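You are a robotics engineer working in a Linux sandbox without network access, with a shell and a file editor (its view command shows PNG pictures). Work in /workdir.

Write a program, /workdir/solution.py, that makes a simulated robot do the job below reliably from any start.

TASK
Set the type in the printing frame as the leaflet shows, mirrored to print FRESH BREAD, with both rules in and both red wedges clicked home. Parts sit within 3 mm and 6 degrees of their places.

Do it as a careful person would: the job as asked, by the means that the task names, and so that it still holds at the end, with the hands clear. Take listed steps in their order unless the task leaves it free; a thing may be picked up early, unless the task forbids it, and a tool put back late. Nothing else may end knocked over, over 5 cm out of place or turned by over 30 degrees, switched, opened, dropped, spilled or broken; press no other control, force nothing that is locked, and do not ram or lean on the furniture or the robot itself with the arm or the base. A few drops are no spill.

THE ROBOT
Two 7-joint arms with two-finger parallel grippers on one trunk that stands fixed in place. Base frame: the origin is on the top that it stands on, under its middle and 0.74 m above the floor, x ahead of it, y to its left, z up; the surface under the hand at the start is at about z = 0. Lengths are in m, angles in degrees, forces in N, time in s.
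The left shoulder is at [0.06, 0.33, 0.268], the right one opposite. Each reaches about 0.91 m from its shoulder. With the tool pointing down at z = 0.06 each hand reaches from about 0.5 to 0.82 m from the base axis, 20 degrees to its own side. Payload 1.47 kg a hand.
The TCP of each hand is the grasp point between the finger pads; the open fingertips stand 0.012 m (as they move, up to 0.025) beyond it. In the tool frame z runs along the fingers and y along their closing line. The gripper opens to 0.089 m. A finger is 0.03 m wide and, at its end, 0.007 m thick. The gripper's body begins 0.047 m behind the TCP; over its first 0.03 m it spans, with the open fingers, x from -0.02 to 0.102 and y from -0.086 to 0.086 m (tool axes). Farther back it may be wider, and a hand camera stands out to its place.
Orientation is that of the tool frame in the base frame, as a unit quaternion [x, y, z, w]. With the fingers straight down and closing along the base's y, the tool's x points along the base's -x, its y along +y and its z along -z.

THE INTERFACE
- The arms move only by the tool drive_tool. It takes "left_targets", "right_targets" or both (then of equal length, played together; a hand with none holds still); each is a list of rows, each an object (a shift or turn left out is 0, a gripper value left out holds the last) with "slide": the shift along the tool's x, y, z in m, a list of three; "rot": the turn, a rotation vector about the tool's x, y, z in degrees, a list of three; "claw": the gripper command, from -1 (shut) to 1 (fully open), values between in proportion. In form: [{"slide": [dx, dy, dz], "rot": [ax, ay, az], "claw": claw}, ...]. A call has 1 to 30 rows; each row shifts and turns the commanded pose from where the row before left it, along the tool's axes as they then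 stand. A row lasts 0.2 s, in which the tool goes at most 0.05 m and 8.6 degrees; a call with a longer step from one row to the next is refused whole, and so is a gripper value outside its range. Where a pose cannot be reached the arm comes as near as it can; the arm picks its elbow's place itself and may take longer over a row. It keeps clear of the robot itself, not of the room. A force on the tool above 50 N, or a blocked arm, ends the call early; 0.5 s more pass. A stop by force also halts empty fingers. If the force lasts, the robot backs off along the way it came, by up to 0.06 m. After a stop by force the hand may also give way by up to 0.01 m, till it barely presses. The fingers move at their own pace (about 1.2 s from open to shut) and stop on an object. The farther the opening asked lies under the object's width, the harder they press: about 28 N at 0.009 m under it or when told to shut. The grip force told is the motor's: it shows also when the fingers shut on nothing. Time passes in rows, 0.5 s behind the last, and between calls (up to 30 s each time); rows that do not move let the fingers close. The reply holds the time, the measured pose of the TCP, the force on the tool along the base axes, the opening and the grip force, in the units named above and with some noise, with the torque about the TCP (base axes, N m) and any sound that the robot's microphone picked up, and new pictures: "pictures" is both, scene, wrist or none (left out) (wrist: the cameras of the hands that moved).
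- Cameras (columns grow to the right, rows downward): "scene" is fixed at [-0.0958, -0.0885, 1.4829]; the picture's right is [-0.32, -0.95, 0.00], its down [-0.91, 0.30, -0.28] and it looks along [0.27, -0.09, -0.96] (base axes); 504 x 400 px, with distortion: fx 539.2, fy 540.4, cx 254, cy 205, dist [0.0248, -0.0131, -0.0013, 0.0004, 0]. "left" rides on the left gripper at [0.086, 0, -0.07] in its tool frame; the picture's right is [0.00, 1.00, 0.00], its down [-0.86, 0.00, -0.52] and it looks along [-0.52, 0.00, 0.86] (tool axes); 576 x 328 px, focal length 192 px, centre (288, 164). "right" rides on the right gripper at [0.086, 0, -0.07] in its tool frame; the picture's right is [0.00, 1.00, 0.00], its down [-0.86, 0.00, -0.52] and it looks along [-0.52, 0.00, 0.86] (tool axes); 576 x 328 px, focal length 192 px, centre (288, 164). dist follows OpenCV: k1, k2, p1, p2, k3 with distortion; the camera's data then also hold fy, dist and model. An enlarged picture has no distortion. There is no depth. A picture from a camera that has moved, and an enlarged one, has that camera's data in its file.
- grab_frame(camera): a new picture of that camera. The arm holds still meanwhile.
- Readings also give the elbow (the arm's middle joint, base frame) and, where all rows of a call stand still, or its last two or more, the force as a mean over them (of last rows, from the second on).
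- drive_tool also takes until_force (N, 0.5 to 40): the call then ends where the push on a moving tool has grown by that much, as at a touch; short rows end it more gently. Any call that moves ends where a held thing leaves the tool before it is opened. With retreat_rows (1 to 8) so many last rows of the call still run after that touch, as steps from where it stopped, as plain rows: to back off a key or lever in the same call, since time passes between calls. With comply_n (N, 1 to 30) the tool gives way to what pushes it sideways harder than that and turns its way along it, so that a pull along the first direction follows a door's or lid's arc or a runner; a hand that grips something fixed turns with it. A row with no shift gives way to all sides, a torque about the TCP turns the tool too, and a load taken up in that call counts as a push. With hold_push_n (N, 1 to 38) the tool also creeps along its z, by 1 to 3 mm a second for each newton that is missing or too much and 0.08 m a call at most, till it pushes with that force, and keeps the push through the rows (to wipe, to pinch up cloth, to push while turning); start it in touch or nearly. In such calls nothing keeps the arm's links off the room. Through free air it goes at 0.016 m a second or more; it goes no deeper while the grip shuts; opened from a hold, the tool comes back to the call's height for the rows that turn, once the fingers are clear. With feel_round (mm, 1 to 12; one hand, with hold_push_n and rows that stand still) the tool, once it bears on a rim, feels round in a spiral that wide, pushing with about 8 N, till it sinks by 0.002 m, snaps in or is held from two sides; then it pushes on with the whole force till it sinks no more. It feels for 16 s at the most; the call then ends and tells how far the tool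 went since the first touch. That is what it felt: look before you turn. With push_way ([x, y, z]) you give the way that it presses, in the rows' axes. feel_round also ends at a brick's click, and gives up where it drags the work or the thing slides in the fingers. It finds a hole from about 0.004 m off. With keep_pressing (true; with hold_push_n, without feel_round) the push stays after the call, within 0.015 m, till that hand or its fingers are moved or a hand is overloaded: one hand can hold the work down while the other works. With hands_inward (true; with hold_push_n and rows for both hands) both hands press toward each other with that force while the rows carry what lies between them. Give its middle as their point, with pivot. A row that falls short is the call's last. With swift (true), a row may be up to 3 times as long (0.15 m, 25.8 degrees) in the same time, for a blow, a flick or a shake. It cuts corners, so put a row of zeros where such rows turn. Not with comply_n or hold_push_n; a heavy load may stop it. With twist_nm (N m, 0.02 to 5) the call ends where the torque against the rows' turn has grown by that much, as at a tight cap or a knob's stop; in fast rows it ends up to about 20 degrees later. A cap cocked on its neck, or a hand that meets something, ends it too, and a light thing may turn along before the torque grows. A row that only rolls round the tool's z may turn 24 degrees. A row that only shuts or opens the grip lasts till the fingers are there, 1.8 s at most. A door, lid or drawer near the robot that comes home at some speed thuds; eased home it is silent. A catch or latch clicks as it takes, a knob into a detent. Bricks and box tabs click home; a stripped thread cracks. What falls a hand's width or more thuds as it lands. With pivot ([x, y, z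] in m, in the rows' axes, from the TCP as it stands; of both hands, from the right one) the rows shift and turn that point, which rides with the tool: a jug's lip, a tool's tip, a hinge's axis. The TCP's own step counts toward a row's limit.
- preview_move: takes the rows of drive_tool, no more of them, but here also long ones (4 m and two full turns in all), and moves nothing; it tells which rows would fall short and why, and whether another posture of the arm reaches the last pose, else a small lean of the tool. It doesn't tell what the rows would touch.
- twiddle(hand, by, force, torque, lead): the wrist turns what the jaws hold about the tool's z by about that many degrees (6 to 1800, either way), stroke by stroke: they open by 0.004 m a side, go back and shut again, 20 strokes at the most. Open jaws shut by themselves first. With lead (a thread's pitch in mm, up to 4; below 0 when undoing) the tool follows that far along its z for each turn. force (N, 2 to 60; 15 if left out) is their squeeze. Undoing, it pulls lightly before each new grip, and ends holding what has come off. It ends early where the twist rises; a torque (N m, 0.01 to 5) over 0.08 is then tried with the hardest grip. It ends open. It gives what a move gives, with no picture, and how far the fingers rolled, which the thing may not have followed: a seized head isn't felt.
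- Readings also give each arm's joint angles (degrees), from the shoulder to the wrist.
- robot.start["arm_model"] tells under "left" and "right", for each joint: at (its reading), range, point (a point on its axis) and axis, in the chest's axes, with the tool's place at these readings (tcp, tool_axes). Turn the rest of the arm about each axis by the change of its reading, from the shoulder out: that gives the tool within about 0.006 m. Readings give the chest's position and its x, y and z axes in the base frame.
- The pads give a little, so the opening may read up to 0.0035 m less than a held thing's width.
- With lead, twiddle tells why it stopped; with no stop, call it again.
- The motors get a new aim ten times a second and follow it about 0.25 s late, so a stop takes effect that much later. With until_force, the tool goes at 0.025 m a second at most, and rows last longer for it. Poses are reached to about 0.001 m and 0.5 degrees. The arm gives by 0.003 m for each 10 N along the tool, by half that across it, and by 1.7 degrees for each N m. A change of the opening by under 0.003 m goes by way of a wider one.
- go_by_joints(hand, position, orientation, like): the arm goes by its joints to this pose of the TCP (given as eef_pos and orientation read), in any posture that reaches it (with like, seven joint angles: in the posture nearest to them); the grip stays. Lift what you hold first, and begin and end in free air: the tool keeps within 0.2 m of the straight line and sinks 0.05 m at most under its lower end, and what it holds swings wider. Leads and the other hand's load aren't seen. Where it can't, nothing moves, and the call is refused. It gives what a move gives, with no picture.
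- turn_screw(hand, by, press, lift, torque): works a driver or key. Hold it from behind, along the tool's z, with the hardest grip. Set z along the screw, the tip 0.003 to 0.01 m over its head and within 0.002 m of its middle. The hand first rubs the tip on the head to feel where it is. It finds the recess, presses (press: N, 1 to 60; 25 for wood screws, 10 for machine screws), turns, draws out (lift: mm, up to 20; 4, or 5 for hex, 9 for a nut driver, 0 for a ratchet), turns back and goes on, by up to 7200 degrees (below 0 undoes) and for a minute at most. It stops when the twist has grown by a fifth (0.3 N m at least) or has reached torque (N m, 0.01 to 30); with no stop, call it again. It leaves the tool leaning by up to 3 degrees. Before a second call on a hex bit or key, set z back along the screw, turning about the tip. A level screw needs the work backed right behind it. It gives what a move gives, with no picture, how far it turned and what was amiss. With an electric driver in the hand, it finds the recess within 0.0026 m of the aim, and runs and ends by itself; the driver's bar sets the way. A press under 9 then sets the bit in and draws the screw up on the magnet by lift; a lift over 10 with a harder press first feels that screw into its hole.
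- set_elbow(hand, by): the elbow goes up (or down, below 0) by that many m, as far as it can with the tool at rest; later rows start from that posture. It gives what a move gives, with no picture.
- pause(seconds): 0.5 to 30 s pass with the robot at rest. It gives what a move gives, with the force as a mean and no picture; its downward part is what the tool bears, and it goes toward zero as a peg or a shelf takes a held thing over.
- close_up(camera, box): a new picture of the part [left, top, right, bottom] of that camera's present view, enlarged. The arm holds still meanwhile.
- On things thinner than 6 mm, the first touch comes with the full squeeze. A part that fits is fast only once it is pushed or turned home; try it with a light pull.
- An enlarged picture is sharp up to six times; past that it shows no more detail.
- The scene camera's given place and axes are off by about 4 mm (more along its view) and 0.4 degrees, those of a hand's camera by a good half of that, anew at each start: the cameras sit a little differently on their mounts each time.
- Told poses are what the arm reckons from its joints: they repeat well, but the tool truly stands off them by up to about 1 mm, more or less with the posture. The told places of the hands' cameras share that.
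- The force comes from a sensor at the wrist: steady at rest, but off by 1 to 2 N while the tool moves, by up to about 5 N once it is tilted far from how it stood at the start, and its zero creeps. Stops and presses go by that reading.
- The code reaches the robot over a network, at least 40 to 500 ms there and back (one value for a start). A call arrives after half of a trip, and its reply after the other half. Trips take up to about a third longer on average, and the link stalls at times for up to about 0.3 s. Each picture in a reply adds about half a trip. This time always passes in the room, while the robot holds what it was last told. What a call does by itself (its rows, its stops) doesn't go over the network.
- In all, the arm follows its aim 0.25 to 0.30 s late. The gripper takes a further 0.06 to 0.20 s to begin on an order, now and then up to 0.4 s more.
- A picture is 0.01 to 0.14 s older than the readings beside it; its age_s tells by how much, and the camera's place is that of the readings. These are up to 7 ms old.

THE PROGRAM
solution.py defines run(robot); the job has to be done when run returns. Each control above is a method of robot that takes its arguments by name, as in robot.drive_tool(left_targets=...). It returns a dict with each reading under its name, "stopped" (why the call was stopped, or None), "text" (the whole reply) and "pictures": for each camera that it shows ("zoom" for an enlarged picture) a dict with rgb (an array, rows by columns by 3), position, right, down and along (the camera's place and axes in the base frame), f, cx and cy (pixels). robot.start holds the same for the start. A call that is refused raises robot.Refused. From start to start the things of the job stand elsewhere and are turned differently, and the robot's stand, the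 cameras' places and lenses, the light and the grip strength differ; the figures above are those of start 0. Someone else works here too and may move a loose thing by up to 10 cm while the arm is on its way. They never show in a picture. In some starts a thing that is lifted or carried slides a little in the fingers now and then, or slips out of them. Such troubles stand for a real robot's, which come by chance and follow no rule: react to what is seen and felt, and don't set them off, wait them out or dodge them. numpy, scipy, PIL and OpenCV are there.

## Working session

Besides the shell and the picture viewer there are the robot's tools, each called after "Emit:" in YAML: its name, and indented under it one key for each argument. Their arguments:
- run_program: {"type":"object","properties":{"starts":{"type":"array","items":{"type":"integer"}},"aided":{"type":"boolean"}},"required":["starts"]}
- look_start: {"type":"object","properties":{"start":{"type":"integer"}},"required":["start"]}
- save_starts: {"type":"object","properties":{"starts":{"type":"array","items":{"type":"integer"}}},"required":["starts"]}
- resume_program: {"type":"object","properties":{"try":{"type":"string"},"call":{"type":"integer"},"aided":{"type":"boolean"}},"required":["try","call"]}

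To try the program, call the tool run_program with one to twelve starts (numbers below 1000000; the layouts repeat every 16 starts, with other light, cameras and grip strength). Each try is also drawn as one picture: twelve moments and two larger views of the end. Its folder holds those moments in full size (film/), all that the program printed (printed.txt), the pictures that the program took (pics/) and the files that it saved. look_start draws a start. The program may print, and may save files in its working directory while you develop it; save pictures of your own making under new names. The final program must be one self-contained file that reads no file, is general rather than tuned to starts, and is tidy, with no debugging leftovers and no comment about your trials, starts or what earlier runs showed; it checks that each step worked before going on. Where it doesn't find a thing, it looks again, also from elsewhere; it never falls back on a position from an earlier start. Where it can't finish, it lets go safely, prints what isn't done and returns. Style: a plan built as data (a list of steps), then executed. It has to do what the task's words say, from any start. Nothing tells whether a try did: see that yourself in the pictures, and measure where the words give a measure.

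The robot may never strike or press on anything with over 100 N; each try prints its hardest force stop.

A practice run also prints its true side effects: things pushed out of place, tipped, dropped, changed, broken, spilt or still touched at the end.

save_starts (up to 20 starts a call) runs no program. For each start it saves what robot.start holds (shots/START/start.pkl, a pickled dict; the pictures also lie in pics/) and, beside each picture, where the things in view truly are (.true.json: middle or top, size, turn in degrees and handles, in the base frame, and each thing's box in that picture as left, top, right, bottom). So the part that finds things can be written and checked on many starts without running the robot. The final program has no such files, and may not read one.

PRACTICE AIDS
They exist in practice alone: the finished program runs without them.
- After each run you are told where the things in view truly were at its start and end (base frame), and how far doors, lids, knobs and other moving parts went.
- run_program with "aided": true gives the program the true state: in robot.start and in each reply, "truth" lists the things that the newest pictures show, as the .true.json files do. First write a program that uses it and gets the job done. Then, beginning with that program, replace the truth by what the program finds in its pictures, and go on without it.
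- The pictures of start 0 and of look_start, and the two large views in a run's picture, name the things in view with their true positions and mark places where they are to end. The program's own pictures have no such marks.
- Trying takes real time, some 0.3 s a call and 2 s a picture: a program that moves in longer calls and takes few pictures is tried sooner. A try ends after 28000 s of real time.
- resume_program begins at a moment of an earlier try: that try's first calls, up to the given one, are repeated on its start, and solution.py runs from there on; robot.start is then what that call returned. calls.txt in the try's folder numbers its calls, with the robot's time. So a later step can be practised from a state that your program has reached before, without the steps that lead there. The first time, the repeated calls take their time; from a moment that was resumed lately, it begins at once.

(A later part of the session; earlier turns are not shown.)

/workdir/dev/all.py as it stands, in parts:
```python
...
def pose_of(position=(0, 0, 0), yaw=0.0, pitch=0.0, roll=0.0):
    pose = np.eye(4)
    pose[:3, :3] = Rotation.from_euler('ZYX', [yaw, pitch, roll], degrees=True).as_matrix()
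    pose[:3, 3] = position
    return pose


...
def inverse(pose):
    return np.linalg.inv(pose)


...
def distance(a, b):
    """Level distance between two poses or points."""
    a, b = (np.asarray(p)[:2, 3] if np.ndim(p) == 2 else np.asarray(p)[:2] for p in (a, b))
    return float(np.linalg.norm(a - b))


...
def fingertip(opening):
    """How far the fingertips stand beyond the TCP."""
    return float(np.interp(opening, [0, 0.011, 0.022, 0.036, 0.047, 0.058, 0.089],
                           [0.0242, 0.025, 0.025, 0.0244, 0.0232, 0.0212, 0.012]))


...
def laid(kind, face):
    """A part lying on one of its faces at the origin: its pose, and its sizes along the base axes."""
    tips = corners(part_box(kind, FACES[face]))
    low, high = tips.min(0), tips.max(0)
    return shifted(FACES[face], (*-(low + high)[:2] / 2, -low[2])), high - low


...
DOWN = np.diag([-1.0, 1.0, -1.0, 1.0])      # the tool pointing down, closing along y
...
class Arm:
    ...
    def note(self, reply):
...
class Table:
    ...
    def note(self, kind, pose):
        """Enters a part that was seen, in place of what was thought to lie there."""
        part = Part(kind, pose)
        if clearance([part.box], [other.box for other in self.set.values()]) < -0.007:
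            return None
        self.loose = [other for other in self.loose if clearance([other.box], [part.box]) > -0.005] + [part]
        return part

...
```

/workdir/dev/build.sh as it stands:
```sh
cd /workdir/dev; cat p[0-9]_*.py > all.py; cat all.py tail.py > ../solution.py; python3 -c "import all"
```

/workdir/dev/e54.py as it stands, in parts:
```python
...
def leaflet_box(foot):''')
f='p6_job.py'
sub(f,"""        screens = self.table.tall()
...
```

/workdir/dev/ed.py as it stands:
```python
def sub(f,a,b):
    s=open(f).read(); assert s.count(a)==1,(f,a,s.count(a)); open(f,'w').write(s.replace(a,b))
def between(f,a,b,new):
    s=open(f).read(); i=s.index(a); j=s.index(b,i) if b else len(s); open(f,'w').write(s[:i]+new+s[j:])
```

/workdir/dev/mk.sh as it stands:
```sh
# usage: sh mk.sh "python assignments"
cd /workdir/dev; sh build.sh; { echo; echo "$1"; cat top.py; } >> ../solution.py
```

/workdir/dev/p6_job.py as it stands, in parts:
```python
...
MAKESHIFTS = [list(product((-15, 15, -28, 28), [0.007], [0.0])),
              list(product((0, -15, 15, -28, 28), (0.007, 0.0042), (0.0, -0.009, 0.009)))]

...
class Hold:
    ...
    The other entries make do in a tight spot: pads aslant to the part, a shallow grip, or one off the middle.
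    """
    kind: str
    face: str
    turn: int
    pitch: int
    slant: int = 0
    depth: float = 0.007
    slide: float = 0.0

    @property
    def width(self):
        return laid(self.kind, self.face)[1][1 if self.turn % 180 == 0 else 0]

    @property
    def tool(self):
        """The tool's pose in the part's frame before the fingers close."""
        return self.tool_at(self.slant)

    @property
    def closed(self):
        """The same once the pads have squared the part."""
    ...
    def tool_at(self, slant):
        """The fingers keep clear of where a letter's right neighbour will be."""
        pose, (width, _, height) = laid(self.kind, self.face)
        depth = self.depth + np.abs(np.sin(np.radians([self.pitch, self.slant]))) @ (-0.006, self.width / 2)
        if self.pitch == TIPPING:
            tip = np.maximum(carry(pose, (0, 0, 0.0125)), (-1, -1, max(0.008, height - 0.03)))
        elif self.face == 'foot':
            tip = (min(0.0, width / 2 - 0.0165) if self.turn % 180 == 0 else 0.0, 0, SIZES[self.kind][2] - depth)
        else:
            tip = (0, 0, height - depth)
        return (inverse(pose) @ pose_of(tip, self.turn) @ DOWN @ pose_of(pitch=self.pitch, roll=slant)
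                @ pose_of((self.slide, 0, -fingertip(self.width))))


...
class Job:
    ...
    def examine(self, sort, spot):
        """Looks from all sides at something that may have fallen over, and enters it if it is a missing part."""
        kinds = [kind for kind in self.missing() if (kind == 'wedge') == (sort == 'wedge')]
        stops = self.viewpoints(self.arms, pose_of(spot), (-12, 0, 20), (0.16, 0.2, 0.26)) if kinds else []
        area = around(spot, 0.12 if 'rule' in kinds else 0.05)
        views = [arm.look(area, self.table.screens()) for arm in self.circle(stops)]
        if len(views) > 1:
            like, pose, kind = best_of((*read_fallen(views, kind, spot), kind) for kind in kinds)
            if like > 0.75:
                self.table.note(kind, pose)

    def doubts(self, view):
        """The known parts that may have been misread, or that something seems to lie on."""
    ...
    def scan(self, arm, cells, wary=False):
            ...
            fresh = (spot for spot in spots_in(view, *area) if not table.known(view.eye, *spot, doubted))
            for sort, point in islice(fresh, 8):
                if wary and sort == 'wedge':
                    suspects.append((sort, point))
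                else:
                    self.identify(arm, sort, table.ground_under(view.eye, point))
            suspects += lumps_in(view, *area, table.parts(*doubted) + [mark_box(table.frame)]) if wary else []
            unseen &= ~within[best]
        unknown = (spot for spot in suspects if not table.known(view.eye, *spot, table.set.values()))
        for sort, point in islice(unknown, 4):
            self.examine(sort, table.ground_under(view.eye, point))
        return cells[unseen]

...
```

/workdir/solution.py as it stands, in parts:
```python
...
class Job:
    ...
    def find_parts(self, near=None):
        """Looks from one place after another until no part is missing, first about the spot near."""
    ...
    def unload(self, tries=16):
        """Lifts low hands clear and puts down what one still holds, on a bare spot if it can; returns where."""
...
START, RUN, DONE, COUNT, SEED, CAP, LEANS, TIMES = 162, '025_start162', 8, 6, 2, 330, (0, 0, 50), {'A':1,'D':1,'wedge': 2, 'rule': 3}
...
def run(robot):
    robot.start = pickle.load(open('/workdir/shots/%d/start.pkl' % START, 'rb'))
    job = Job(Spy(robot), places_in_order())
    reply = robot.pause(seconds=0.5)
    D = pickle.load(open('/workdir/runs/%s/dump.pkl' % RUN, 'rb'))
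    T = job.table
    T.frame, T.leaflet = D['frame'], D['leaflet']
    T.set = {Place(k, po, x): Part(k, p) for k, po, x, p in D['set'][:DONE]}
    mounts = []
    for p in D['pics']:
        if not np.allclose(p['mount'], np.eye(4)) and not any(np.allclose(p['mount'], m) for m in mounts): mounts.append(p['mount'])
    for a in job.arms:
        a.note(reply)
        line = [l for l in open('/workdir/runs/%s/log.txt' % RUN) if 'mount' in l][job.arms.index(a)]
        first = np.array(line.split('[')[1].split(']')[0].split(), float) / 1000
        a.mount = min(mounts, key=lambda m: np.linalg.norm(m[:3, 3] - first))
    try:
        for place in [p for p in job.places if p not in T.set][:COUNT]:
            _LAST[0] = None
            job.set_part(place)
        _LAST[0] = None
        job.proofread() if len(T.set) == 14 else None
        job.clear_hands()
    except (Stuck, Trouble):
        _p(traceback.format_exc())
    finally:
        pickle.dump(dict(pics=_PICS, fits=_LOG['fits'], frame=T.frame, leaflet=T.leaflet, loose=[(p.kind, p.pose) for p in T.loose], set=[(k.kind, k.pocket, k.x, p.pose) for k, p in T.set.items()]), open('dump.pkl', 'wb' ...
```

```bash
cd /workdir/runs/028_start162; cut -c1-230 log.txt | grep -v "identify.*None" | grep -v "^    drive\|^    fit\|settle" | tail -n 150
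```

```text
> find_parts ([ 0.33 -0.23  0.08]) t=699 cpu=20 sw [23, 43]
> examine (wedge, [ 0.32 -0.22  0.01]) t=704 cpu=21 sw [23, 25]
    straighten left [-5.7, -46.2, -34.9, 136.1, -31.2, 71.4, 27.3] -> [-80.0, -38.0, 18.9, 137.4, 15.2, 64.8, -13.1] 2.4s None
    fallen wedge [49, 50, 51, 52] 0.985 foot <0.3272 -0.2208 0.0311 y115.3 t0.7> | foot 0.989 t1, foot 0.989 t1, foot 0.988 t1, foot 0.985 t1, foot 0.985 t1, right side 0.962 t4, left side 0.961 t3
> pick (Move(0.0 left Hold(kind='wedge', face='foot', turn=180, pitch=0, slant=0, depth=0.007, slide=0.0) <0.3272 -0.2208 0.0311 y-64.7 t0.0> <0.3376 -0.1227 0.0080 y-90.0 t0.0>)) t=755 cpu=29 sw [19, 5]
  < identify (left, wedge, [ 0.33 -0.22  0.03]) -> Part(wedge <0.3273 -0.2211 0.0316 y115.9 t0.1>)
> insert (left, the wedge in the far row) t=773 cpu=29 sw [54, 5]
  < insert  -> Part(wedge <0.3372 -0.1236 0.0077 y-90.4 t0.3>)
TRUTH {'name': 'letter s block', 'centre': [0.337, -0.18, 0.02], 'size': [0.03, 0.036, 0.023], 'yaw': -90.0, 'tilt': 0, 'foot_top_z': [0.008, 0.031]}
  < sits_well (left, the wedge in the far row) -> True
> set_part (the wedge in the near row) t=787 cpu=30 sw [65, 5]
    straighten left [-159.5, 63.8, 135.7, 133.5, -49.9, 88.4, 43.7] -> [-80.2, -38.3, 18.9, 137.5, 15.7, 64.9, -14.0] 4.3s None
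> find_parts (None) t=798 cpu=30 sw [19, 5]
> pick (Move(7.9 left Hold(kind='wedge', face='foot', turn=180, pitch=12, slant=0, depth=0.007, slide=0.0) <0.0795 0.0925 -0.0008 y-159.5 t0.0> <0.2836 -0.1183 0.0080 y-90.0 t0.0>)) t=798 cpu=30 sw [19, 5]
  < identify (left, wedge, [ 0.08  0.09 -0.  ]) -> Part(wedge <0.0794 0.0925 0.0006 y20.2 t0.2>)
DROP the wedge in the near row lean 0 <0.2846 -0.1625 0.0402 y-117.2 t0.0> frame-local [-36.31 -26.34  40.19]
TRUTH {'name': 'locking wedge', 'centre': [0.337, -0.124, 0.019], 'size': [0.02, 0.036, 0.021], 'yaw': -90.0, 'tilt': 0, 'foot_top_z': [0.008, 0.029]}
TRUTH {'name': 'locking wedge', 'centre': [0.292, -0.168, 0.041], 'size': [0.02, 0.036, 0.021], 'yaw': 81.0, 'tilt': 18, 'foot_top_z': [0.027, 0.055]}
## Trouble with the wedge in the near row: the wedge slipped out of the fingers.
> find_parts ([ 0.29 -0.15  0.09]) t=825 cpu=30 sw [32, 5]
> examine (wedge, [ 0.29 -0.16  0.01]) t=829 cpu=31 sw [24, 5]
    fallen wedge [64, 65, 66, 67] 0.995 foot <0.2920 -0.1698 0.0303 y80.2 t18.0> | foot 0.995 t18, foot 0.994 t18, foot 0.994 t18, left side 0.980 t15, right side 0.978 t17, left side 0.977 t9, left side 0.977 t13
> pick (Move(2.3 left Hold(kind='wedge', face='foot', turn=180, pitch=0, slant=0, depth=0.007, slide=0.0) <0.2920 -0.1698 0.0303 y-99.8 t18.0> <0.2836 -0.1183 0.0080 y-90.0 t0.0>)) t=867 cpu=40 sw [19, 5]
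    sketch wedge [68] {'height': 0.0005} 0.998 foot <0.2914 -0.1698 0.0303 y80.5 t17.8>
DROP the wedge in the near row lean 0 <0.2954 -0.2016 0.0402 y-33.6 t0.0> frame-local [  2.72 -15.54  40.19]
TRUTH {'name': 'letter e block', 'centre': [0.337, -0.209, 0.02], 'size': [0.029, 0.036, 0.023], 'yaw': -91.0, 'tilt': 0, 'foot_top_z': [0.008, 0.031]}
TRUTH {'name': 'letter s block', 'centre': [0.337, -0.179, 0.02], 'size': [0.03, 0.036, 0.023], 'yaw': -91.0, 'tilt': 0, 'foot_top_z': [0.008, 0.031]}
TRUTH {'name': 'letter h block', 'centre': [0.337, -0.15, 0.02], 'size': [0.03, 0.036, 0.023], 'yaw': -91.0, 'tilt': 0, 'foot_top_z': [0.008, 0.031]}
TRUTH {'name': 'letter e block', 'centre': [0.282, -0.21, 0.02], 'size': [0.029, 0.036, 0.023], 'yaw': -90.0, 'tilt': 0, 'foot_top_z': [0.008, 0.031]}
TRUTH {'name': 'locking wedge', 'centre': [0.31, -0.203, 0.033], 'size': [0.02, 0.036, 0.021], 'yaw': 179.0, 'tilt': 45, 'foot_top_z': [0.019, 0.048]}
## Trouble with the wedge in the near row: the wedge slipped out of the fingers.
> find_parts ([ 0.29 -0.2   0.09]) t=893 cpu=40 sw [6, 5]
    straighten left [-0.7, -48.5, -37.7, 136.0, -34.8, 73.1, 30.0] -> [-79.5, -37.8, 18.7, 137.9, 15.2, 64.0, -13.3] 2.5s None
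> examine (wedge, [ 0.31 -0.2   0.01]) t=907 cpu=41 sw [19, 32]
    fallen wedge [74, 75, 76, 77] 0.992 left side <0.3183 -0.2026 0.0256 y178.3 t44.3> | left side 0.992 t44, right side 0.990 t35, left side 0.990 t40, left side 0.980 t37, left side 0.978 t36, top 0.975 t43, top 0.953 t26
> pick (Move(10.1 right Hold(kind='wedge', face='left side', turn=0, pitch=-30, slant=0, depth=0.007, slide=0.0) <0.3039 -0.2022 0.0255 y178.3 t45.7> <0.2900 -0.0300 0.0000 y-0.0 t0.0>)) t=944 cpu=49 sw [2, 13]
    sketch wedge [78] {'height': 0.0005} 0.995 left side <0.3184 -0.2028 0.0256 y177.7 t44.5>
> put_down (right, <0.2900 -0.0300 0.0000 y-0.0 t0.0>) t=965 cpu=49 sw [2, 33]
> find_parts ([ 0.29 -0.03  0.  ]) t=982 cpu=49 sw [2, 112]
  < identify (left, type, [0.23 0.07 0.  ]) -> Part(K <0.2254 0.0674 0.0020 y-93.9 t1.3>)
> examine (wedge, [ 0.29 -0.03  0.  ]) t=996 cpu=51 sw [47, 19]
    fallen wedge [88, 89, 90, 91] 0.993 foot <0.2940 -0.0289 -0.0002 y0.2 t1.0> | foot 0.993 t2, foot 0.993 t1, foot 0.993 t1, foot 0.993 t2, foot 0.993 t2, foot 0.988 t7, left side 0.976 t5
> examine (type, [0.16 0.04 0.  ]) t=1023 cpu=58 sw [4, 26]
> examine (type, [0.25 0.11 0.  ]) t=1023 cpu=58 sw [4, 26]
> examine (type, [0.29 0.07 0.  ]) t=1023 cpu=58 sw [4, 26]
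> find_parts (None) t=1023 cpu=58 sw [4, 26]
> pick (Move(0.2 left Hold(kind='wedge', face='foot', turn=180, pitch=0, slant=0, depth=0.007, slide=0.0) <0.2940 -0.0289 -0.0002 y0.2 t0.0> <0.2836 -0.1183 0.0080 y-90.0 t0.0>)) t=1035 cpu=58 sw [4, 12]
  < identify (left, wedge, [ 0.29 -0.03 -0.  ]) -> Part(wedge <0.2934 -0.0292 0.0000 y0.6 t0.1>)
> insert (left, the wedge in the near row) t=1052 cpu=58 sw [58, 12]
  < insert  -> Part(wedge <0.2829 -0.1186 0.0079 y-90.3 t0.4>)
  < sits_well (left, the wedge in the near row) -> True
> set_part (the rule in the far slot) t=1067 cpu=59 sw [65, 12]
    straighten left [-158.8, 63.7, 135.4, 133.2, -50.1, 88.3, 43.9] -> [-80.0, -38.1, 19.3, 137.2, 15.5, 64.7, -13.2] 3.5s None
> find_parts (None) t=1077 cpu=59 sw [19, 12]
> pick (Move(0.2 left Hold(kind='rule', face='foot', turn=180, pitch=0, slant=0, depth=0.007, slide=0.0) <0.4172 -0.0339 -0.0006 y2.1 t0.0> <0.3808 -0.2049 0.0080 y-90.0 t0.0>)) t=1077 cpu=59 sw [19, 12]
DROP the rule in the far slot lean 0 <0.2772 -0.1316 0.0486 y-13.7 t0.0> frame-local [-67.25 -33.66  48.61]
TRUTH {'name': 'letter h block', 'centre': [0.337, -0.149, 0.02], 'size': [0.03, 0.036, 0.023], 'yaw': -91.0, 'tilt': 0, 'foot_top_z': [0.008, 0.031]}
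TRUTH {'name': 'line rule', 'centre': [0.277, -0.125, 0.041], 'size': [0.16, 0.012, 0.023], 'yaw': -11.0, 'tilt': 2, 'foot_top_z': [0.027, 0.056]}
TRUTH {'name': 'locking wedge', 'centre': [0.283, -0.12, 0.019], 'size': [0.02, 0.036, 0.021], 'yaw': -90.0, 'tilt': 0, 'foot_top_z': [0.008, 0.029]}
## Trouble with the rule in the far slot: the rule slipped out of the fingers.
    straighten left [-159.3, 63.9, 135.2, 133.5, -50.1, 88.1, 43.7] -> [-79.4, -37.7, 18.4, 137.4, 15.3, 64.5, -13.1] 3.8s None
> find_parts ([ 0.28 -0.13  0.09]) t=1111 cpu=59 sw [18, 12]
  < identify (left, type, [ 0.31 -0.12  0.01]) -> Part(rule <0.2816 -0.1212 0.0237 y169.0 t1.8>)
> examine (type, [0.33 0.02 0.  ]) t=1120 cpu=62 sw [65, 12]
> examine (type, [0.2  0.03 0.  ]) t=1120 cpu=62 sw [65, 12]
> examine (type, [0.28 0.02 0.  ]) t=1120 cpu=62 sw [65, 12]
> examine (type, [0.24 0.03 0.  ]) t=1120 cpu=62 sw [65, 12]
> pick (Move(0.2 left Hold(kind='rule', face='foot', turn=180, pitch=0, slant=0, depth=0.007, slide=0.0) <0.2816 -0.1212 0.0237 y-11.0 t0.0> <0.3808 -0.2049 0.0080 y-90.0 t0.0>)) t=1120 cpu=62 sw [65, 12]
DROP the rule in the far slot lean 0 <0.2922 -0.2404 0.0486 y-169.1 t0.0> frame-local [ 41.5  -18.69  48.61]
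TRUTH {'name': 'line rule', 'centre': [0.287, -0.244, 0.043], 'size': [0.16, 0.012, 0.023], 'yaw': -167.0, 'tilt': 0, 'foot_top_z': [0.031, 0.055]}
## Trouble with the rule in the far slot: the rule slipped out of the fingers.
    straighten left [-160.3, 63.1, 135.3, 133.7, -49.5, 87.6, 43.3] -> [-80.4, -38.3, 19.3, 137.9, 15.6, 64.4, -13.5] 4.2s None
> find_parts ([ 0.29 -0.24  0.09]) t=1164 cpu=62 sw [19, 12]
> examine (type, [ 0.31 -0.42  0.  ]) t=1168 cpu=64 sw [19, 18]
    fallen rule [118, 119, 120, 121] 0.606 near end <0.2976 -0.4874 -0.0034 y-92.6 t1.9> | near end 0.623 t20, near end 0.614 t1, near end 0.606 t2, near end 0.593 t3, foot 0.272 t1, foot 0.272 t1, foot 0.257 t0
> examine (type, [ 0.27 -0.42  0.  ]) t=1188 cpu=77 sw [19, 20]
    fallen rule [122, 123, 124, 125] 0.680 near end <0.2971 -0.4879 -0.0031 y-92.6 t0.3> | near end 0.698 t14, near end 0.688 t7, near end 0.680 t0, near end 0.677 t7, near end 0.255 t6, foot 0.234 t0, foot 0.234 t0
  < identify (right, type, [ 0.25 -0.26  0.01]) -> Part(rule <0.2905 -0.2455 0.0245 y12.7 t1.6>)
> examine (type, [ 0.3  -0.41  0.  ]) t=1238 cpu=92 sw [19, 0]
> examine (type, [ 0.27 -0.41  0.  ]) t=1238 cpu=92 sw [19, 0]
> pick (Move(0.2 right Hold(kind='rule', face='foot', turn=0, pitch=0, slant=0, depth=0.007, slide=0.0) <0.2905 -0.2455 0.0245 y-167.3 t0.0> <0.3808 -0.2049 0.0080 y-90.0 t0.0>)) t=1238 cpu=92 sw [19, 0]
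DROP the rule in the far slot lean 0 <0.3554 -0.1482 0.0486 y-60.7 t0.0> frame-local [-50.66  44.48  48.61]
TRUTH {'name': 'line rule', 'centre': [0.373, -0.139, 0.025], 'size': [0.16, 0.012, 0.023], 'yaw': -82.0, 'tilt': 90, 'foot_top_z': [0.019, 0.031]}
## Trouble with the rule in the far slot: the rule slipped out of the fingers.
> find_parts ([ 0.36 -0.15  0.09]) t=1265 cpu=93 sw [19, 6]
> examine (type, [ 0.38 -0.17  0.01]) t=1271 cpu=95 sw [19, 18]
    fallen rule [152, 153, 154, 155] 0.956 near end <0.3741 -0.1383 0.0194 y98.2 t3.0> | near end 0.956 t3, near end 0.949 t4, near end 0.813 t3, near end 0.795 t2, foot 0.481 t9, foot 0.481 t9, foot 0.467 t5
> examine (type, [0.34 0.02 0.  ]) t=1312 cpu=109 sw [1, 4]
> examine (type, [0.34 0.02 0.  ]) t=1312 cpu=109 sw [1, 4]
## Trouble with the rule in the far slot: the rule is out of reach.
> find_parts ([ 0.36 -0.14  0.03]) t=1312 cpu=110 sw [1, 4]
> examine (type, [ 0.38 -0.18  0.01]) t=1330 cpu=113 sw [1, 18]
    fallen rule [173, 174, 175, 176] 0.959 near end <0.3739 -0.1381 0.0190 y98.2 t3.0> | near end 0.959 t3, near end 0.956 t4, near end 0.810 t12, near end 0.808 t1, foot 0.484 t4, foot 0.484 t4, foot 0.467 t4
> examine (type, [0.34 0.02 0.  ]) t=1369 cpu=124 sw [17, 2]
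> examine (type, [0.3  0.02 0.  ]) t=1369 cpu=124 sw [17, 2]
> examine (type, [0.34 0.02 0.  ]) t=1369 cpu=124 sw [17, 2]
## Trouble with the rule in the far slot: the rule is out of reach.
> find_parts ([ 0.36 -0.14  0.03]) t=1369 cpu=125 sw [17, 2]
> examine (type, [ 0.38 -0.18  0.01]) t=1385 cpu=128 sw [17, 17]
    fallen rule [201, 202, 203, 204] 0.956 near end <0.3741 -0.1381 0.0187 y98.2 t1.8> | near end 0.956 t2, near end 0.954 t3, near end 0.824 t1, near end 0.809 t5, foot 0.490 t6, foot 0.490 t6, foot 0.475 t4
> examine (type, [0.34 0.02 0.  ]) t=1426 cpu=140 sw [29, 1]
> examine (type, [0.3  0.02 0.  ]) t=1426 cpu=140 sw [29, 1]
> examine (type, [0.34 0.02 0.  ]) t=1426 cpu=140 sw [29, 1]
## Trouble with the rule in the far slot: the rule is out of reach.
> find_parts ([ 0.36 -0.14  0.03]) t=1426 cpu=140 sw [29, 1]
> examine (type, [ 0.38 -0.18  0.01]) t=1442 cpu=143 sw [29, 16]
    straighten left [1.3, -49.8, -38.6, 135.5, -36.2, 74.6, 31.6] -> [-79.8, -37.9, 18.9, 137.4, 15.1, 64.6, -12.8] 2.5s None
    fallen rule [222, 223, 224, 225] 0.957 near end <0.3744 -0.1381 0.0185 y98.2 t0.3> | near end 0.957 t0, near end 0.957 t4, near end 0.816 t1, near end 0.802 t3, foot 0.488 t6, foot 0.488 t6, foot 0.471 t4
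> examine (type, [0.34 0.02 0.  ]) t=1485 cpu=158 sw [19, 1]
> examine (type, [0.3  0.02 0.  ]) t=1485 cpu=158 sw [19, 1]
> examine (type, [0.34 0.02 0.  ]) t=1485 cpu=158 sw [19, 1]
## Trouble with the rule in the far slot: the rule is out of reach.
> find_parts ([ 0.36 -0.14  0.02]) t=1485 cpu=158 sw [19, 1]
> examine (type, [ 0.38 -0.17  0.01]) t=1504 cpu=162 sw [19, 14]
    fallen rule [243, 244, 245, 246] 0.954 near end <0.3744 -0.1383 0.0190 y98.1 t0.9> | near end 0.954 t1, near end 0.949 t4, near end 0.817 t2, near end 0.809 t1, foot 0.478 t6, foot 0.478 t6, foot 0.468 t5
> examine (type, [0.34 0.02 0.  ]) t=1543 cpu=177 sw [1, 1]
> examine (type, [0.34 0.02 0.  ]) t=1543 cpu=177 sw [1, 1]
## Trouble with the rule in the far slot: the rule is out of reach.
> find_parts ([ 0.36 -0.14  0.03]) t=1543 cpu=177 sw [1, 1]
> examine (type, [ 0.38 -0.18  0.01]) t=1562 cpu=182 sw [1, 13]
Traceback (most recent call last):
  File "solution.py", line 2023, in run
    job.set_part(place)
    ~~~~~~~~~~~~^^^^^^^
  File "solution.py", line 1866, in g
    r = f(self, *a, **k)
  File "solution.py", line 1767, in set_part
    self.find_parts(spot)
    ~~~~~~~~~~~~~~~^^^^^^
  File "solution.py", line 1866, in g
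    r = f(self, *a, **k)
  File "solution.py", line 1458, in find_parts
    self.scan(arm, cells, wary=True)
    ~~~~~~~~~^^^^^^^^^^^^^^^^^^^^^^^
  File "solution.py", line 1447, in scan
    self.examine(sort, table.ground_under(view.eye, point))
    ~~~~~~~~~~~~^^^^^^^^^^^^^^^^^^^^^^^^^^^^^^^^^^^^^^^^^^^
  File "solution.py", line 1866, in g
    r = f(self, *a, **k)
  File "solution.py", line 1404, in examine
    views = [arm.look(area, self.table.screens()) for arm in self.circle(stops)]
             ~~~~~~~~^^^^^^^^^^^^^^^^^^^^^^^^^^^^
  File "solution.py", line 997, in look
    return self.enlarge(np.r_[low, low + span], screens)
           ~~~~~~~~~~~~^^^^^^^^^^^^^^^^^^^^^^^^^^^^^^^^^
  File "solution.py", line 1986, in _enl4
    if _LAST[0] and self.reply['clock'] > _LAST[0][0] + CAP: raise Stuck()
                                                             ^^^^^^^^^^^^^
<run_path>.Stuck
```

View /workdir/runs/028_start162/film.png

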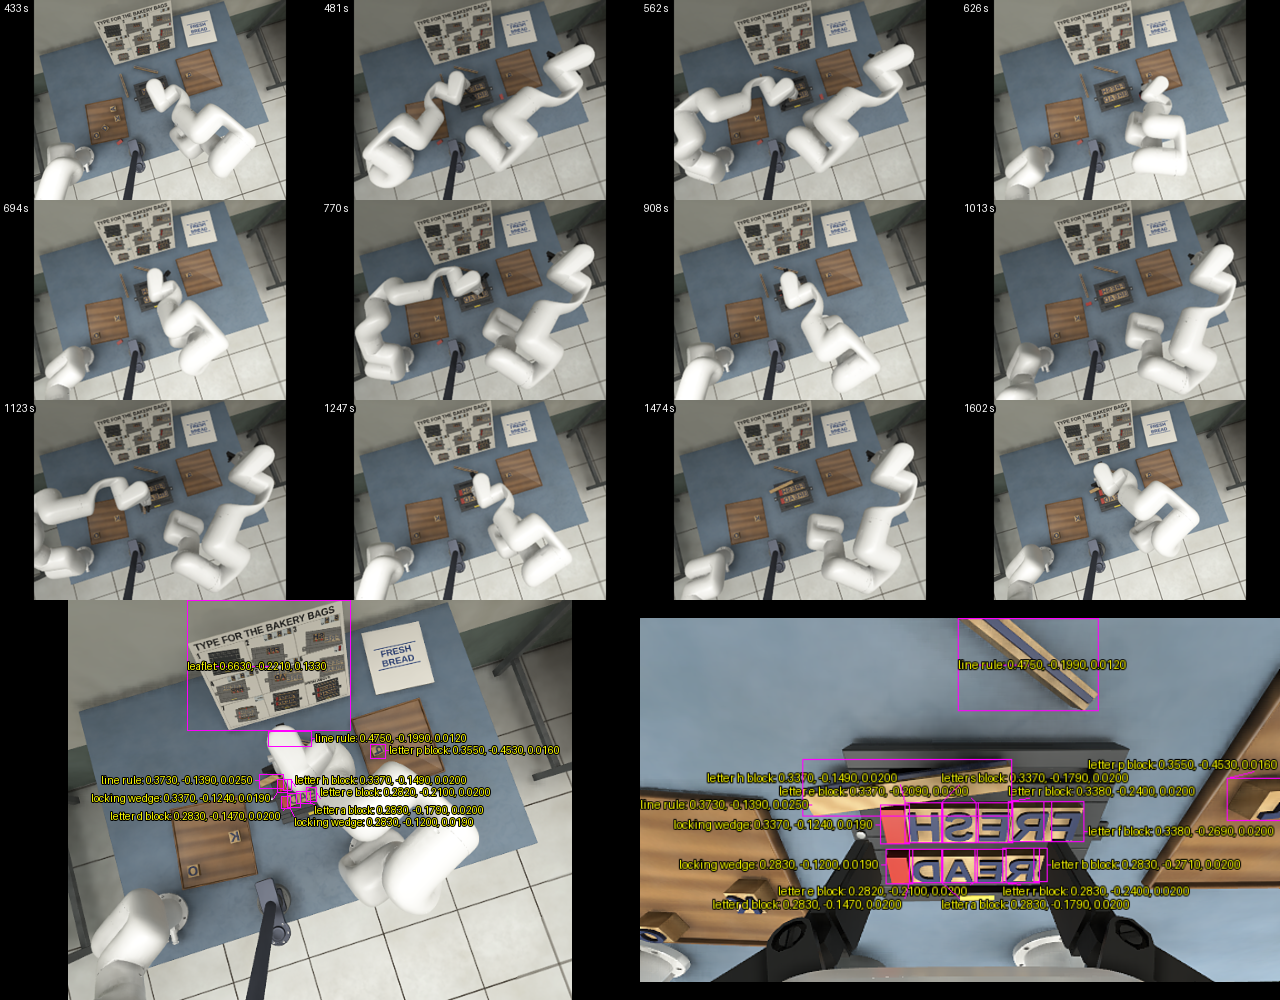

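```bash
cd /workdir/runs; grep -h "^    fallen" 02[0-9]_*/log.txt | awk '{k=$2; for(i=3;i<=NF;i++) if ($i ~ /\]$/) {print k, $(i+1), $(i+2), $(i+3); break}}' | sort | awk '{printf "%s | ", $0} END {print ""}' | fold -w 220; cut -c1-200 028_start162/log.txt | grep -v "identify.*None" | grep -v "^    drive\|^    fit\|settle" | head -n 60
```

```text
A 0.474 right side | B 0.914 left side | D 0.344 left side | D 0.361 near end | D 0.403 far end | E 0.283 far end | E 0.315 near end | E 0.326 far end | E 0.388 near end | E 0.394 top <0.5726 | E 0.613 top <0.4073 | H 0.
311 right side | H 0.409 foot <0.2451 | H 0.494 right side | H 0.550 top <0.1634 | H 0.553 far end | H 0.600 near end | rule 0.267 near end | rule 0.269 near end | rule 0.279 near end | rule 0.282 near end | rule 0.287 n
ear end | rule 0.291 near end | rule 0.296 near end | rule 0.298 near end | rule 0.302 near end | rule 0.303 near end | rule 0.305 near end | rule 0.312 near end | rule 0.327 near end | rule 0.329 near end | rule 0.330 n
ear end | rule 0.338 near end | rule 0.338 near end | rule 0.338 near end | rule 0.339 near end | rule 0.343 near end | rule 0.344 near end | rule 0.346 near end | rule 0.346 near end | rule 0.346 near end | rule 0.350 n
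ear end | rule 0.351 near end | rule 0.358 near end | rule 0.359 near end | rule 0.360 near end | rule 0.367 near end | rule 0.367 near end | rule 0.422 foot <0.2706 | rule 0.426 foot <0.2705 | rule 0.432 foot <0.2708 | 
rule 0.519 near end | rule 0.549 near end | rule 0.556 near end | rule 0.597 near end | rule 0.606 near end | rule 0.680 near end | rule 0.827 foot <0.4049 | rule 0.840 foot <0.4050 | rule 0.849 foot <0.4048 | rule 0.850
 foot <0.4045 | rule 0.880 foot <0.6539 | rule 0.954 near end | rule 0.956 near end | rule 0.956 near end | rule 0.957 near end | rule 0.959 near end | rule 0.960 near end | rule 0.977 near end | wedge 0.771 top <0.3358 
| wedge 0.778 top <0.3357 | wedge 0.781 top <0.3358 | wedge 0.796 top <0.3360 | wedge 0.798 top <0.3357 | wedge 0.801 top <0.3357 | wedge 0.804 top <0.3358 | wedge 0.830 left side | wedge 0.884 left side | wedge 0.974 fo
ot <0.2799 | wedge 0.975 foot <0.3917 | wedge 0.983 foot <0.2504 | wedge 0.983 left side | wedge 0.985 foot <0.3272 | wedge 0.987 foot <0.3696 | wedge 0.987 left side | wedge 0.988 foot <0.2580 | wedge 0.989 foot <0.1410
 | wedge 0.989 foot <0.4408 | wedge 0.990 foot <0.1172 | wedge 0.990 left side | wedge 0.991 foot <0.1172 | wedge 0.992 left side | wedge 0.993 foot <0.2940 | wedge 0.995 foot <0.2821 | wedge 0.995 foot <0.2920 | 
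> set_part (the A in the near row) t=434 cpu=0 sw [19, 10]
> find_parts (None) t=434 cpu=0 sw [19, 10]
  < identify (right, wedge, [ 0.24 -0.35  0.  ]) -> Part(wedge <0.2370 -0.3640 -0.0002 y93.4 t0.1>)
  < identify (right, type, [ 0.41 -0.03  0.  ]) -> Part(rule <0.4172 -0.0339 -0.0006 y2.1 t3.3>)
  < identify (right, type, [ 0.47 -0.21  0.  ]) -> Part(rule <0.4771 -0.1989 -0.0014 y58.8 t0.6>)
  < identify (right, wedge, [0.09 0.09 0.  ]) -> Part(wedge <0.0795 0.0925 -0.0008 y20.5 t0.1>)
  < identify (right, type, [0.23 0.07 0.  ]) -> Part(K <0.2250 0.0670 0.0004 y-94.0 t3.4>)
  < identify (right, type, [0.29 0.08 0.  ]) -> Part(A <0.2887 0.0765 -0.0013 y-3.4 t6.5>)
  < identify (right, type, [0.19 0.16 0.  ]) -> Part(D <0.1901 0.1538 0.0022 y128.6 t1.0>)
    straighten right [-4.3, -47.1, -35.7, 136.0, -32.4, 72.2, 28.1] -> [-80.4, -38.2, 19.1, 137.3, 15.4, 64.9, -13.6] 2.4s None
> pick (Move(0.9 left Hold(kind='A', face='foot', turn=180, pitch=0, slant=0, depth=0.007, slide=0.0) <0.2887 0.0765 -0.0013 y-3.4 t6.5> <0.2836 -0.1771 0.0080 y-90.0 t0.0>)) t=454 cpu=3 sw [19, 19]
  < identify (left, type, [ 0.29  0.08 -0.  ]) -> Part(A <0.2904 0.0735 0.0043 y-3.4 t0.4>)
DROP the A in the near row lean 0 <0.3426 -0.1450 0.0410 y-150.8 t0.0> frame-local [-53.84  31.73  40.99]
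TRUTH {'name': 'letter e block', 'centre': [0.337, -0.209, 0.02], 'size': [0.029, 0.036, 0.023], 'yaw': -90.0, 'tilt': 0, 'foot_top_z': [0.008, 0.031]}
TRUTH {'name': 'letter s block', 'centre': [0.337, -0.179, 0.02], 'size': [0.03, 0.036, 0.023], 'yaw': -90.0, 'tilt': 0, 'foot_top_z': [0.008, 0.031]}
TRUTH {'name': 'letter h block', 'centre': [0.337, -0.15, 0.02], 'size': [0.03, 0.036, 0.023], 'yaw': -90.0, 'tilt': 0, 'foot_top_z': [0.008, 0.031]}
TRUTH {'name': 'letter a block', 'centre': [0.342, -0.148, 0.043], 'size': [0.033, 0.036, 0.023], 'yaw': -148.0, 'tilt': 0, 'foot_top_z': [0.031, 0.055]}
## Trouble with the A in the near row: the A slipped out of the fingers.
    straighten left [-100.8, -44.7, 32.9, 136.4, 29.0, 70.1, -25.2] -> [-80.1, -38.2, 19.1, 137.5, 15.2, 64.6, -13.4] 1.4s None
> find_parts ([ 0.34 -0.14  0.08]) t=489 cpu=3 sw [19, 19]
  < identify (left, type, [ 0.34 -0.14  0.01]) -> Part(A <0.3428 -0.1470 0.0315 y-148.0 t0.2>)
> pick (Move(0.1 right Hold(kind='A', face='foot', turn=0, pitch=0, slant=0, depth=0.007, slide=0.0) <0.3428 -0.1470 0.0315 y-148.0 t0.0> <0.2836 -0.1771 0.0080 y-90.0 t0.0>)) t=506 cpu=4 sw [20, 19]
  < identify (right, type, [ 0.34 -0.15  0.03]) -> Part(A <0.3435 -0.1479 0.0317 y-147.7 t0.4>)
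> insert (right, the A in the near row) t=519 cpu=4 sw [20, 69]
TRUTH {'name': 'letter a block', 'centre': [0.283, -0.177, 0.052], 'size': [0.033, 0.036, 0.023], 'yaw': -90.0, 'tilt': 0, 'foot_top_z': [0.04, 0.064]}
  < insert  -> Part(A <0.2848 -0.1777 0.0083 y-90.3 t0.3>)
TRUTH {'name': 'letter a block', 'centre': [0.283, -0.178, 0.02], 'size': [0.033, 0.036, 0.023], 'yaw': -90.0, 'tilt': 0, 'foot_top_z': [0.008, 0.031]}
  < sits_well (right, the A in the near row) -> True
> set_part (the D in the near row) t=535 cpu=5 sw [20, 47]
> find_parts (None) t=535 cpu=5 sw [20, 47]
> pick (Move(1.1 left Hold(kind='D', face='foot', turn=0, pitch=0, slant=0, depth=0.007, slide=0.0) <0.1901 0.1538 0.0022 y128.6 t0.0> <0.2836 -0.1447 0.0080 y-90.0 t0.0>)) t=541 cpu=6 sw [20, 18]
  < identify (left, type, [0.19 0.15 0.  ]) -> Part(D <0.1911 0.1534 0.0047 y127.9 t0.3>)
DROP the D in the near row lean 0 <0.3016 -0.1774 0.0408 y-35.6 t0.0> frame-local [-21.41  -9.33  40.85]
TRUTH {'name': 'letter r block', 'centre': [0.338, -0.24, 0.02], 'size': [0.032, 0.036, 0.023], 'yaw': -90.0, 'tilt': 0, 'foot_top_z': [0.008, 0.031]}
TRUTH {'name': 'letter s block', 'centre': [0.338, -0.179, 0.02], 'size': [0.03, 0.036, 0.023], 'yaw': -90.0, 'tilt': 0, 'foot_top_z': [0.008, 0.031]}
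TRUTH {'name': 'letter r block', 'centre': [0.283, -0.24, 0.02], 'size': [0.032, 0.036, 0.023], 'yaw': -90.0, 'tilt': 0, 'foot_top_z': [0.008, 0.031]}
TRUTH {'name': 'letter e block', 'centre': [0.283, -0.21, 0.02], 'size': [0.029, 0.036, 0.023], 'yaw': -90.0, 'tilt': 0, 'foot_top_z': [0.008, 0.031]}
TRUTH {'name': 'letter d block', 'centre': [0.304, -0.18, 0.043], 'size': [0.031, 0.036, 0.023], 'yaw': -35.0, 'tilt': 0, 'foot_top_z': [0.031, 0.055]}
## Trouble with the D in the near row: the D slipped out of the fingers.
> find_parts ([ 0.3  -0.18  0.08]) t=569 cpu=6 sw [35, 18]
  < identify (left, type, [ 0.3  -0.17  0.01]) -> Part(D <0.3042 -0.1791 0.0312 y-35.7 t0.5>)
> pick (Move(0.1 left Hold(kind='D', face='foot', turn=180, pitch=0, slant=0, depth=0.007, slide=0.0) <0.3042 -0.1791 0.0312 y-35.7 t0.0> <0.2836 -0.1447 0.0080 y-90.0 t0.0>)) t=576 cpu=7 sw [17, 18]
  < identify (left, type, [ 0.3  -0.18  0.03]) -> Part(D <0.3040 -0.1794 0.0316 y-35.6 t0.5>)
> insert (left, the D in the near row) t=589 cpu=7 sw [8, 18]
TRUTH {'name': 'letter d block', 'centre': [0.283, -0.145, 0.052], 'size': [0.031, 0.036, 0.023], 'yaw': -90.0, 'tilt': 0, 'foot_top_z': [0.04, 0.063]}
  < insert  -> Part(D <0.2833 -0.1457 0.0090 y-90.3 t0.7>)
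TRUTH {'name': 'letter a block', 'centre': [0.283, -0.179, 0.02], 'size': [0.033, 0.036, 0.023], 'yaw': -90.0, 'tilt': 0, 'foot_top_z': [0.008, 0.031]}
TRUTH {'name': 'letter d block', 'centre': [0.283, -0.147, 0.02], 'size': [0.031, 0.036, 0.023], 'yaw': -90.0, 'tilt': 0, 'foot_top_z': [0.008, 0.031]}
  < sits_well (left, the D in the near row) -> True
> set_part (the wedge in the far row) t=605 cpu=8 sw [17, 18]
> find_parts (None) t=605 cpu=8 sw [17, 18]
    unreachable right [-54.95   0.36   0.32  -0.07] -> [-12.88   0.18   0.04 -73.7   -0.     0.    -0.  ]
    unreachable right [-54.95   0.36   0.32  -0.07] -> [ -8.84   0.18   0.04 -77.74  -0.     0.     0.  ]
> pick (Move(3.9 right Hold(kind='wedge', face='foot', turn=0, pitch=-12, slant=0, depth=0.007, slide=0.0) <0.2370 -0.3640 -0.0002 y93.4 t0.0> <0.3376 -0.1227 0.0080 y-90.0 t0.0>)) t=613 cpu=9 sw [23,
  < identify (right, wedge, [ 0.24 -0.36 -0.  ]) -> Part(wedge <0.2363 -0.3658 -0.0003 y93.5 t0.2>)
DROP the wedge in the far row lean 50 <0.2820 -0.2758 0.0522 y127.0 t50.0> frame-local [ 76.94 -28.93  40.19]
TRUTH {'name': 'letter f block', 'centre': [0.338, -0.269, 0.02], 'size': [0.026, 0.036, 0.023], 'yaw': -90.0, 'tilt': 0, 'foot_top_z': [0.008, 0.031]}
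TRUTH {'name': 'letter b block', 'centre': [0.283, -0.271, 0.02], 'size': [0.031, 0.036, 0.023], 'yaw': -90.0, 'tilt': 0, 'foot_top_z': [0.008, 0.031]}
TRUTH {'name': 'locking wedge', 'centre': [0.281, -0.268, 0.042], 'size': [0.02, 0.036, 0.021], 'yaw': -31.0, 'tilt': 0, 'foot_top_z': [0.031, 0.052]}
## Trouble with the wedge in the far row: the wedge slipped out of the fingers.
```

```bash
cd /workdir/dev; python3 - <<'E'
from ed import *
sub('p6_job.py', "(0.007, 0.0042), (0.0, -0.009, 0.009)))]", "(0.007, 0.0042), (0.0, -0.28, 0.28)))]")
sub('p6_job.py', """    slide: float = 0.0

    @property
    def width(self):
        return laid(self.kind, self.face)[1][1 if self.turn % 180 == 0 else 0]
""", """    slide: float = 0.0      # as a share of the part's length along the pads

    @property
    def width(self):
        return laid(self.kind, self.face)[1][1 if self.turn % 180 == 0 else 0]

    @property
    def length(self):
        return laid(self.kind, self.face)[1][0 if self.turn % 180 == 0 else 1]
""")
sub('p6_job.py', """        return (inverse(pose) @ pose_of(tip, self.turn) @ DOWN @ pose_of(pitch=self.pitch, roll=slant)
                @ pose_of((self.slide, 0, -fingertip(self.width))))""", """        return (inverse(pose) @ pose_of(tip, self.turn) @ DOWN
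                @ pose_of((self.slide * self.length, 0, 0), 0, self.pitch, slant)
                @ pose_of((0, 0, -fingertip(self.width))))""")
sub('p6_job.py', """            if like > 0.75:
                self.table.note(kind, pose)

    def doubts""", """            if like > 0.8:
                self.table.note(kind, pose)

    def doubts""")
sub('p6_job.py', """        unknown = (spot for spot in suspects if""", """        suspects.sort(key=lambda spot: distance(spot[1], cells.mean(0)))
        unknown = (spot for spot in suspects if""")
E
sh build.sh; grep -n "call\|^" ../runs/028_start162/calls.txt | sed -n '1,3p'; awk '{print}' ../runs/028_start162/calls.txt | awk '$0 ~ /12[5-7][0-9]\./' | cut -c1-150 | head -30
```

```text
1:1 0.2 s preview_move
2:2 4.6 s drive_tool
3:3 4.8 s preview_move
844 1251.1 s drive_tool
845 1252.5 s drive_tool
846 1253.8 s drive_tool
847 1254.1 s preview_move
848 1254.3 s preview_move
849 1258.7 s drive_tool
850 1260.0 s drive_tool
851 1261.1 s drive_tool
852 1262.1 s drive_tool
853 1263.7 s drive_tool
854 1263.9 s close_up
855 1264.9 s drive_tool
856 1265.3 s preview_move
857 1269.3 s drive_tool
858 1271.4 s drive_tool
859 1271.6 s close_up
860 1272.1 s close_up
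861 1272.5 s close_up
862 1273.0 s close_up
863 1273.3 s close_up
864 1273.9 s close_up
865 1274.2 s close_up
866 1274.7 s close_up
867 1275.3 s close_up
868 1275.8 s close_up
869 1276.1 s close_up
870 1276.7 s close_up
871 1277.0 s close_up
872 1277.5 s close_up
873 1277.8 s close_up
```

```bash
cd /workdir/dev; sh mk.sh "START, RUN, DONE, COUNT, SEED, CAP, LEANS, TIMES = 162, '025_start162', 12, 2, 5, 400, (0, 0, 50), {'rule': 3}"; python3 - <<'E'
s=open('/workdir/solution.py').read()
s=s.replace("    try:\n        for place in [p for p in job.places if p not in T.set][:COUNT]:", "    try:\n        job.unload(); job.find_parts(np.array([0.36,-0.15,0.05]))\n        for place in [p for p in job.places if p not in T.set][:COUNT]:")
open('/workdir/solution.py','w').write(s)
E
```

```text
(no output)
```

Emit:
resume_program:
  try: "028_start162"
  call: 855
  aided: true

```text
start 162: the program ran to its end; ended at 2532 s after 740 calls; force stops 0; side effects: none; picture: runs/029_start162/film.png
truly, at the start (base frame, m): letter f block middle [0.442, -0.614, 0.016], turned -6.0 degrees; letter r block middle [0.295, -0.358, 0.012], turned 142.0 degrees; letter e block middle [0.446, -0.327, 0.012], turned 170.0 degrees; letter s block middle [0.133, -0.006, 0.012], turned 89.0 degrees; letter h block middle [0.521, -0.441, 0.012], turned 164.0 degrees; letter b block middle [0.306, -0.543, 0.016], turned -49.0 degrees; letter r block middle [0.516, -0.567, 0.015], turned -44.0 degrees; letter e block middle [0.291, 0.175, 0.016], turned 91.0 degrees; letter a block middle [0.291, 0.073, 0.016], turned -3.0 degrees; letter d block middle [0.191, 0.152, 0.016], turned 128.0 degrees; line rule middle [0.416, -0.034, 0.012], turned 2.0 degrees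; line rule middle [0.475, -0.199, 0.012], turned -121.0 degrees; locking wedge middle [0.236, -0.365, 0.011], turned -87.0 degrees; locking wedge middle [0.079, 0.091, 0.011], turned 20.0 degrees; letter p block middle [0.355, -0.453, 0.016], turned -173.0 degrees; type tray middle [0.355, -0.525, 0.006], turned -90.0 degrees
truly, at the end (base frame, m): letter f block middle [0.338, -0.269, 0.02], turned -90.0 degrees; letter r block middle [0.338, -0.24, 0.02], turned -90.0 degrees; letter e block middle [0.337, -0.209, 0.02], turned -91.0 degrees; letter s block middle [0.337, -0.179, 0.02], turned -91.0 degrees; letter h block middle [0.337, -0.149, 0.02], turned -91.0 degrees; letter b block middle [0.283, -0.271, 0.02], turned -90.0 degrees; letter r block middle [0.283, -0.24, 0.02], turned -90.0 degrees; letter e block middle [0.282, -0.21, 0.02], turned -90.0 degrees; letter a block middle [0.283, -0.179, 0.02], turned -90.0 degrees; letter d block middle [0.283, -0.147, 0.02], turned -90.0 degrees; line rule middle [0.38, -0.205, 0.02], turned 90.0 degrees; line rule middle [0.202, -0.14, 0.006], turned -94.0 degrees; locking wedge middle [0.337, -0.124, 0.019], turned -90.0 degrees; locking wedge middle [0.283, -0.12, 0.019], turned -90.0 degrees; letter k block middle [0.225, 0.064, 0.016], turned -94.0 degrees; type tray middle [0.232, 0.136, 0.006], turned -96.0 degrees
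Trouble with the rule in the far slot: the rule slipped out of the fingers.
Trouble with the rule in the far slot: the rule slipped out of the fingers.
Trouble with the rule in the far slot: the rule slipped out of the fingers.
Trouble with the rule in the near slot: the rule is out of reach.
Trouble with the rule in the near slot: the rule is out of reach.
Trouble with the rule in the near slot: the rule is out of reach.
Trouble with the rule in the near slot: the rule is out of reach.
Trouble with the rule in the near slot: the rule is out of reach.
Trouble with the rule in the near slot: the rule is out of reach.
Trouble with the rule in the near slot: the rule is out of reach.
Trouble with the rule in the near slot: the rule is out of reach.
Trouble with the rule in the near slot: the rule is out of reach.
Trouble with the rule in the near slot: the rule is out of reach.
Trouble with the rule in the near slot: the rule is out of reach.
Trouble with the rule in the near slot: the rule is out of reach.
Trouble with the rule in the near slot: the rule is out of reach.
Trouble with the rule in the near slot: the rule is out of reach.
```

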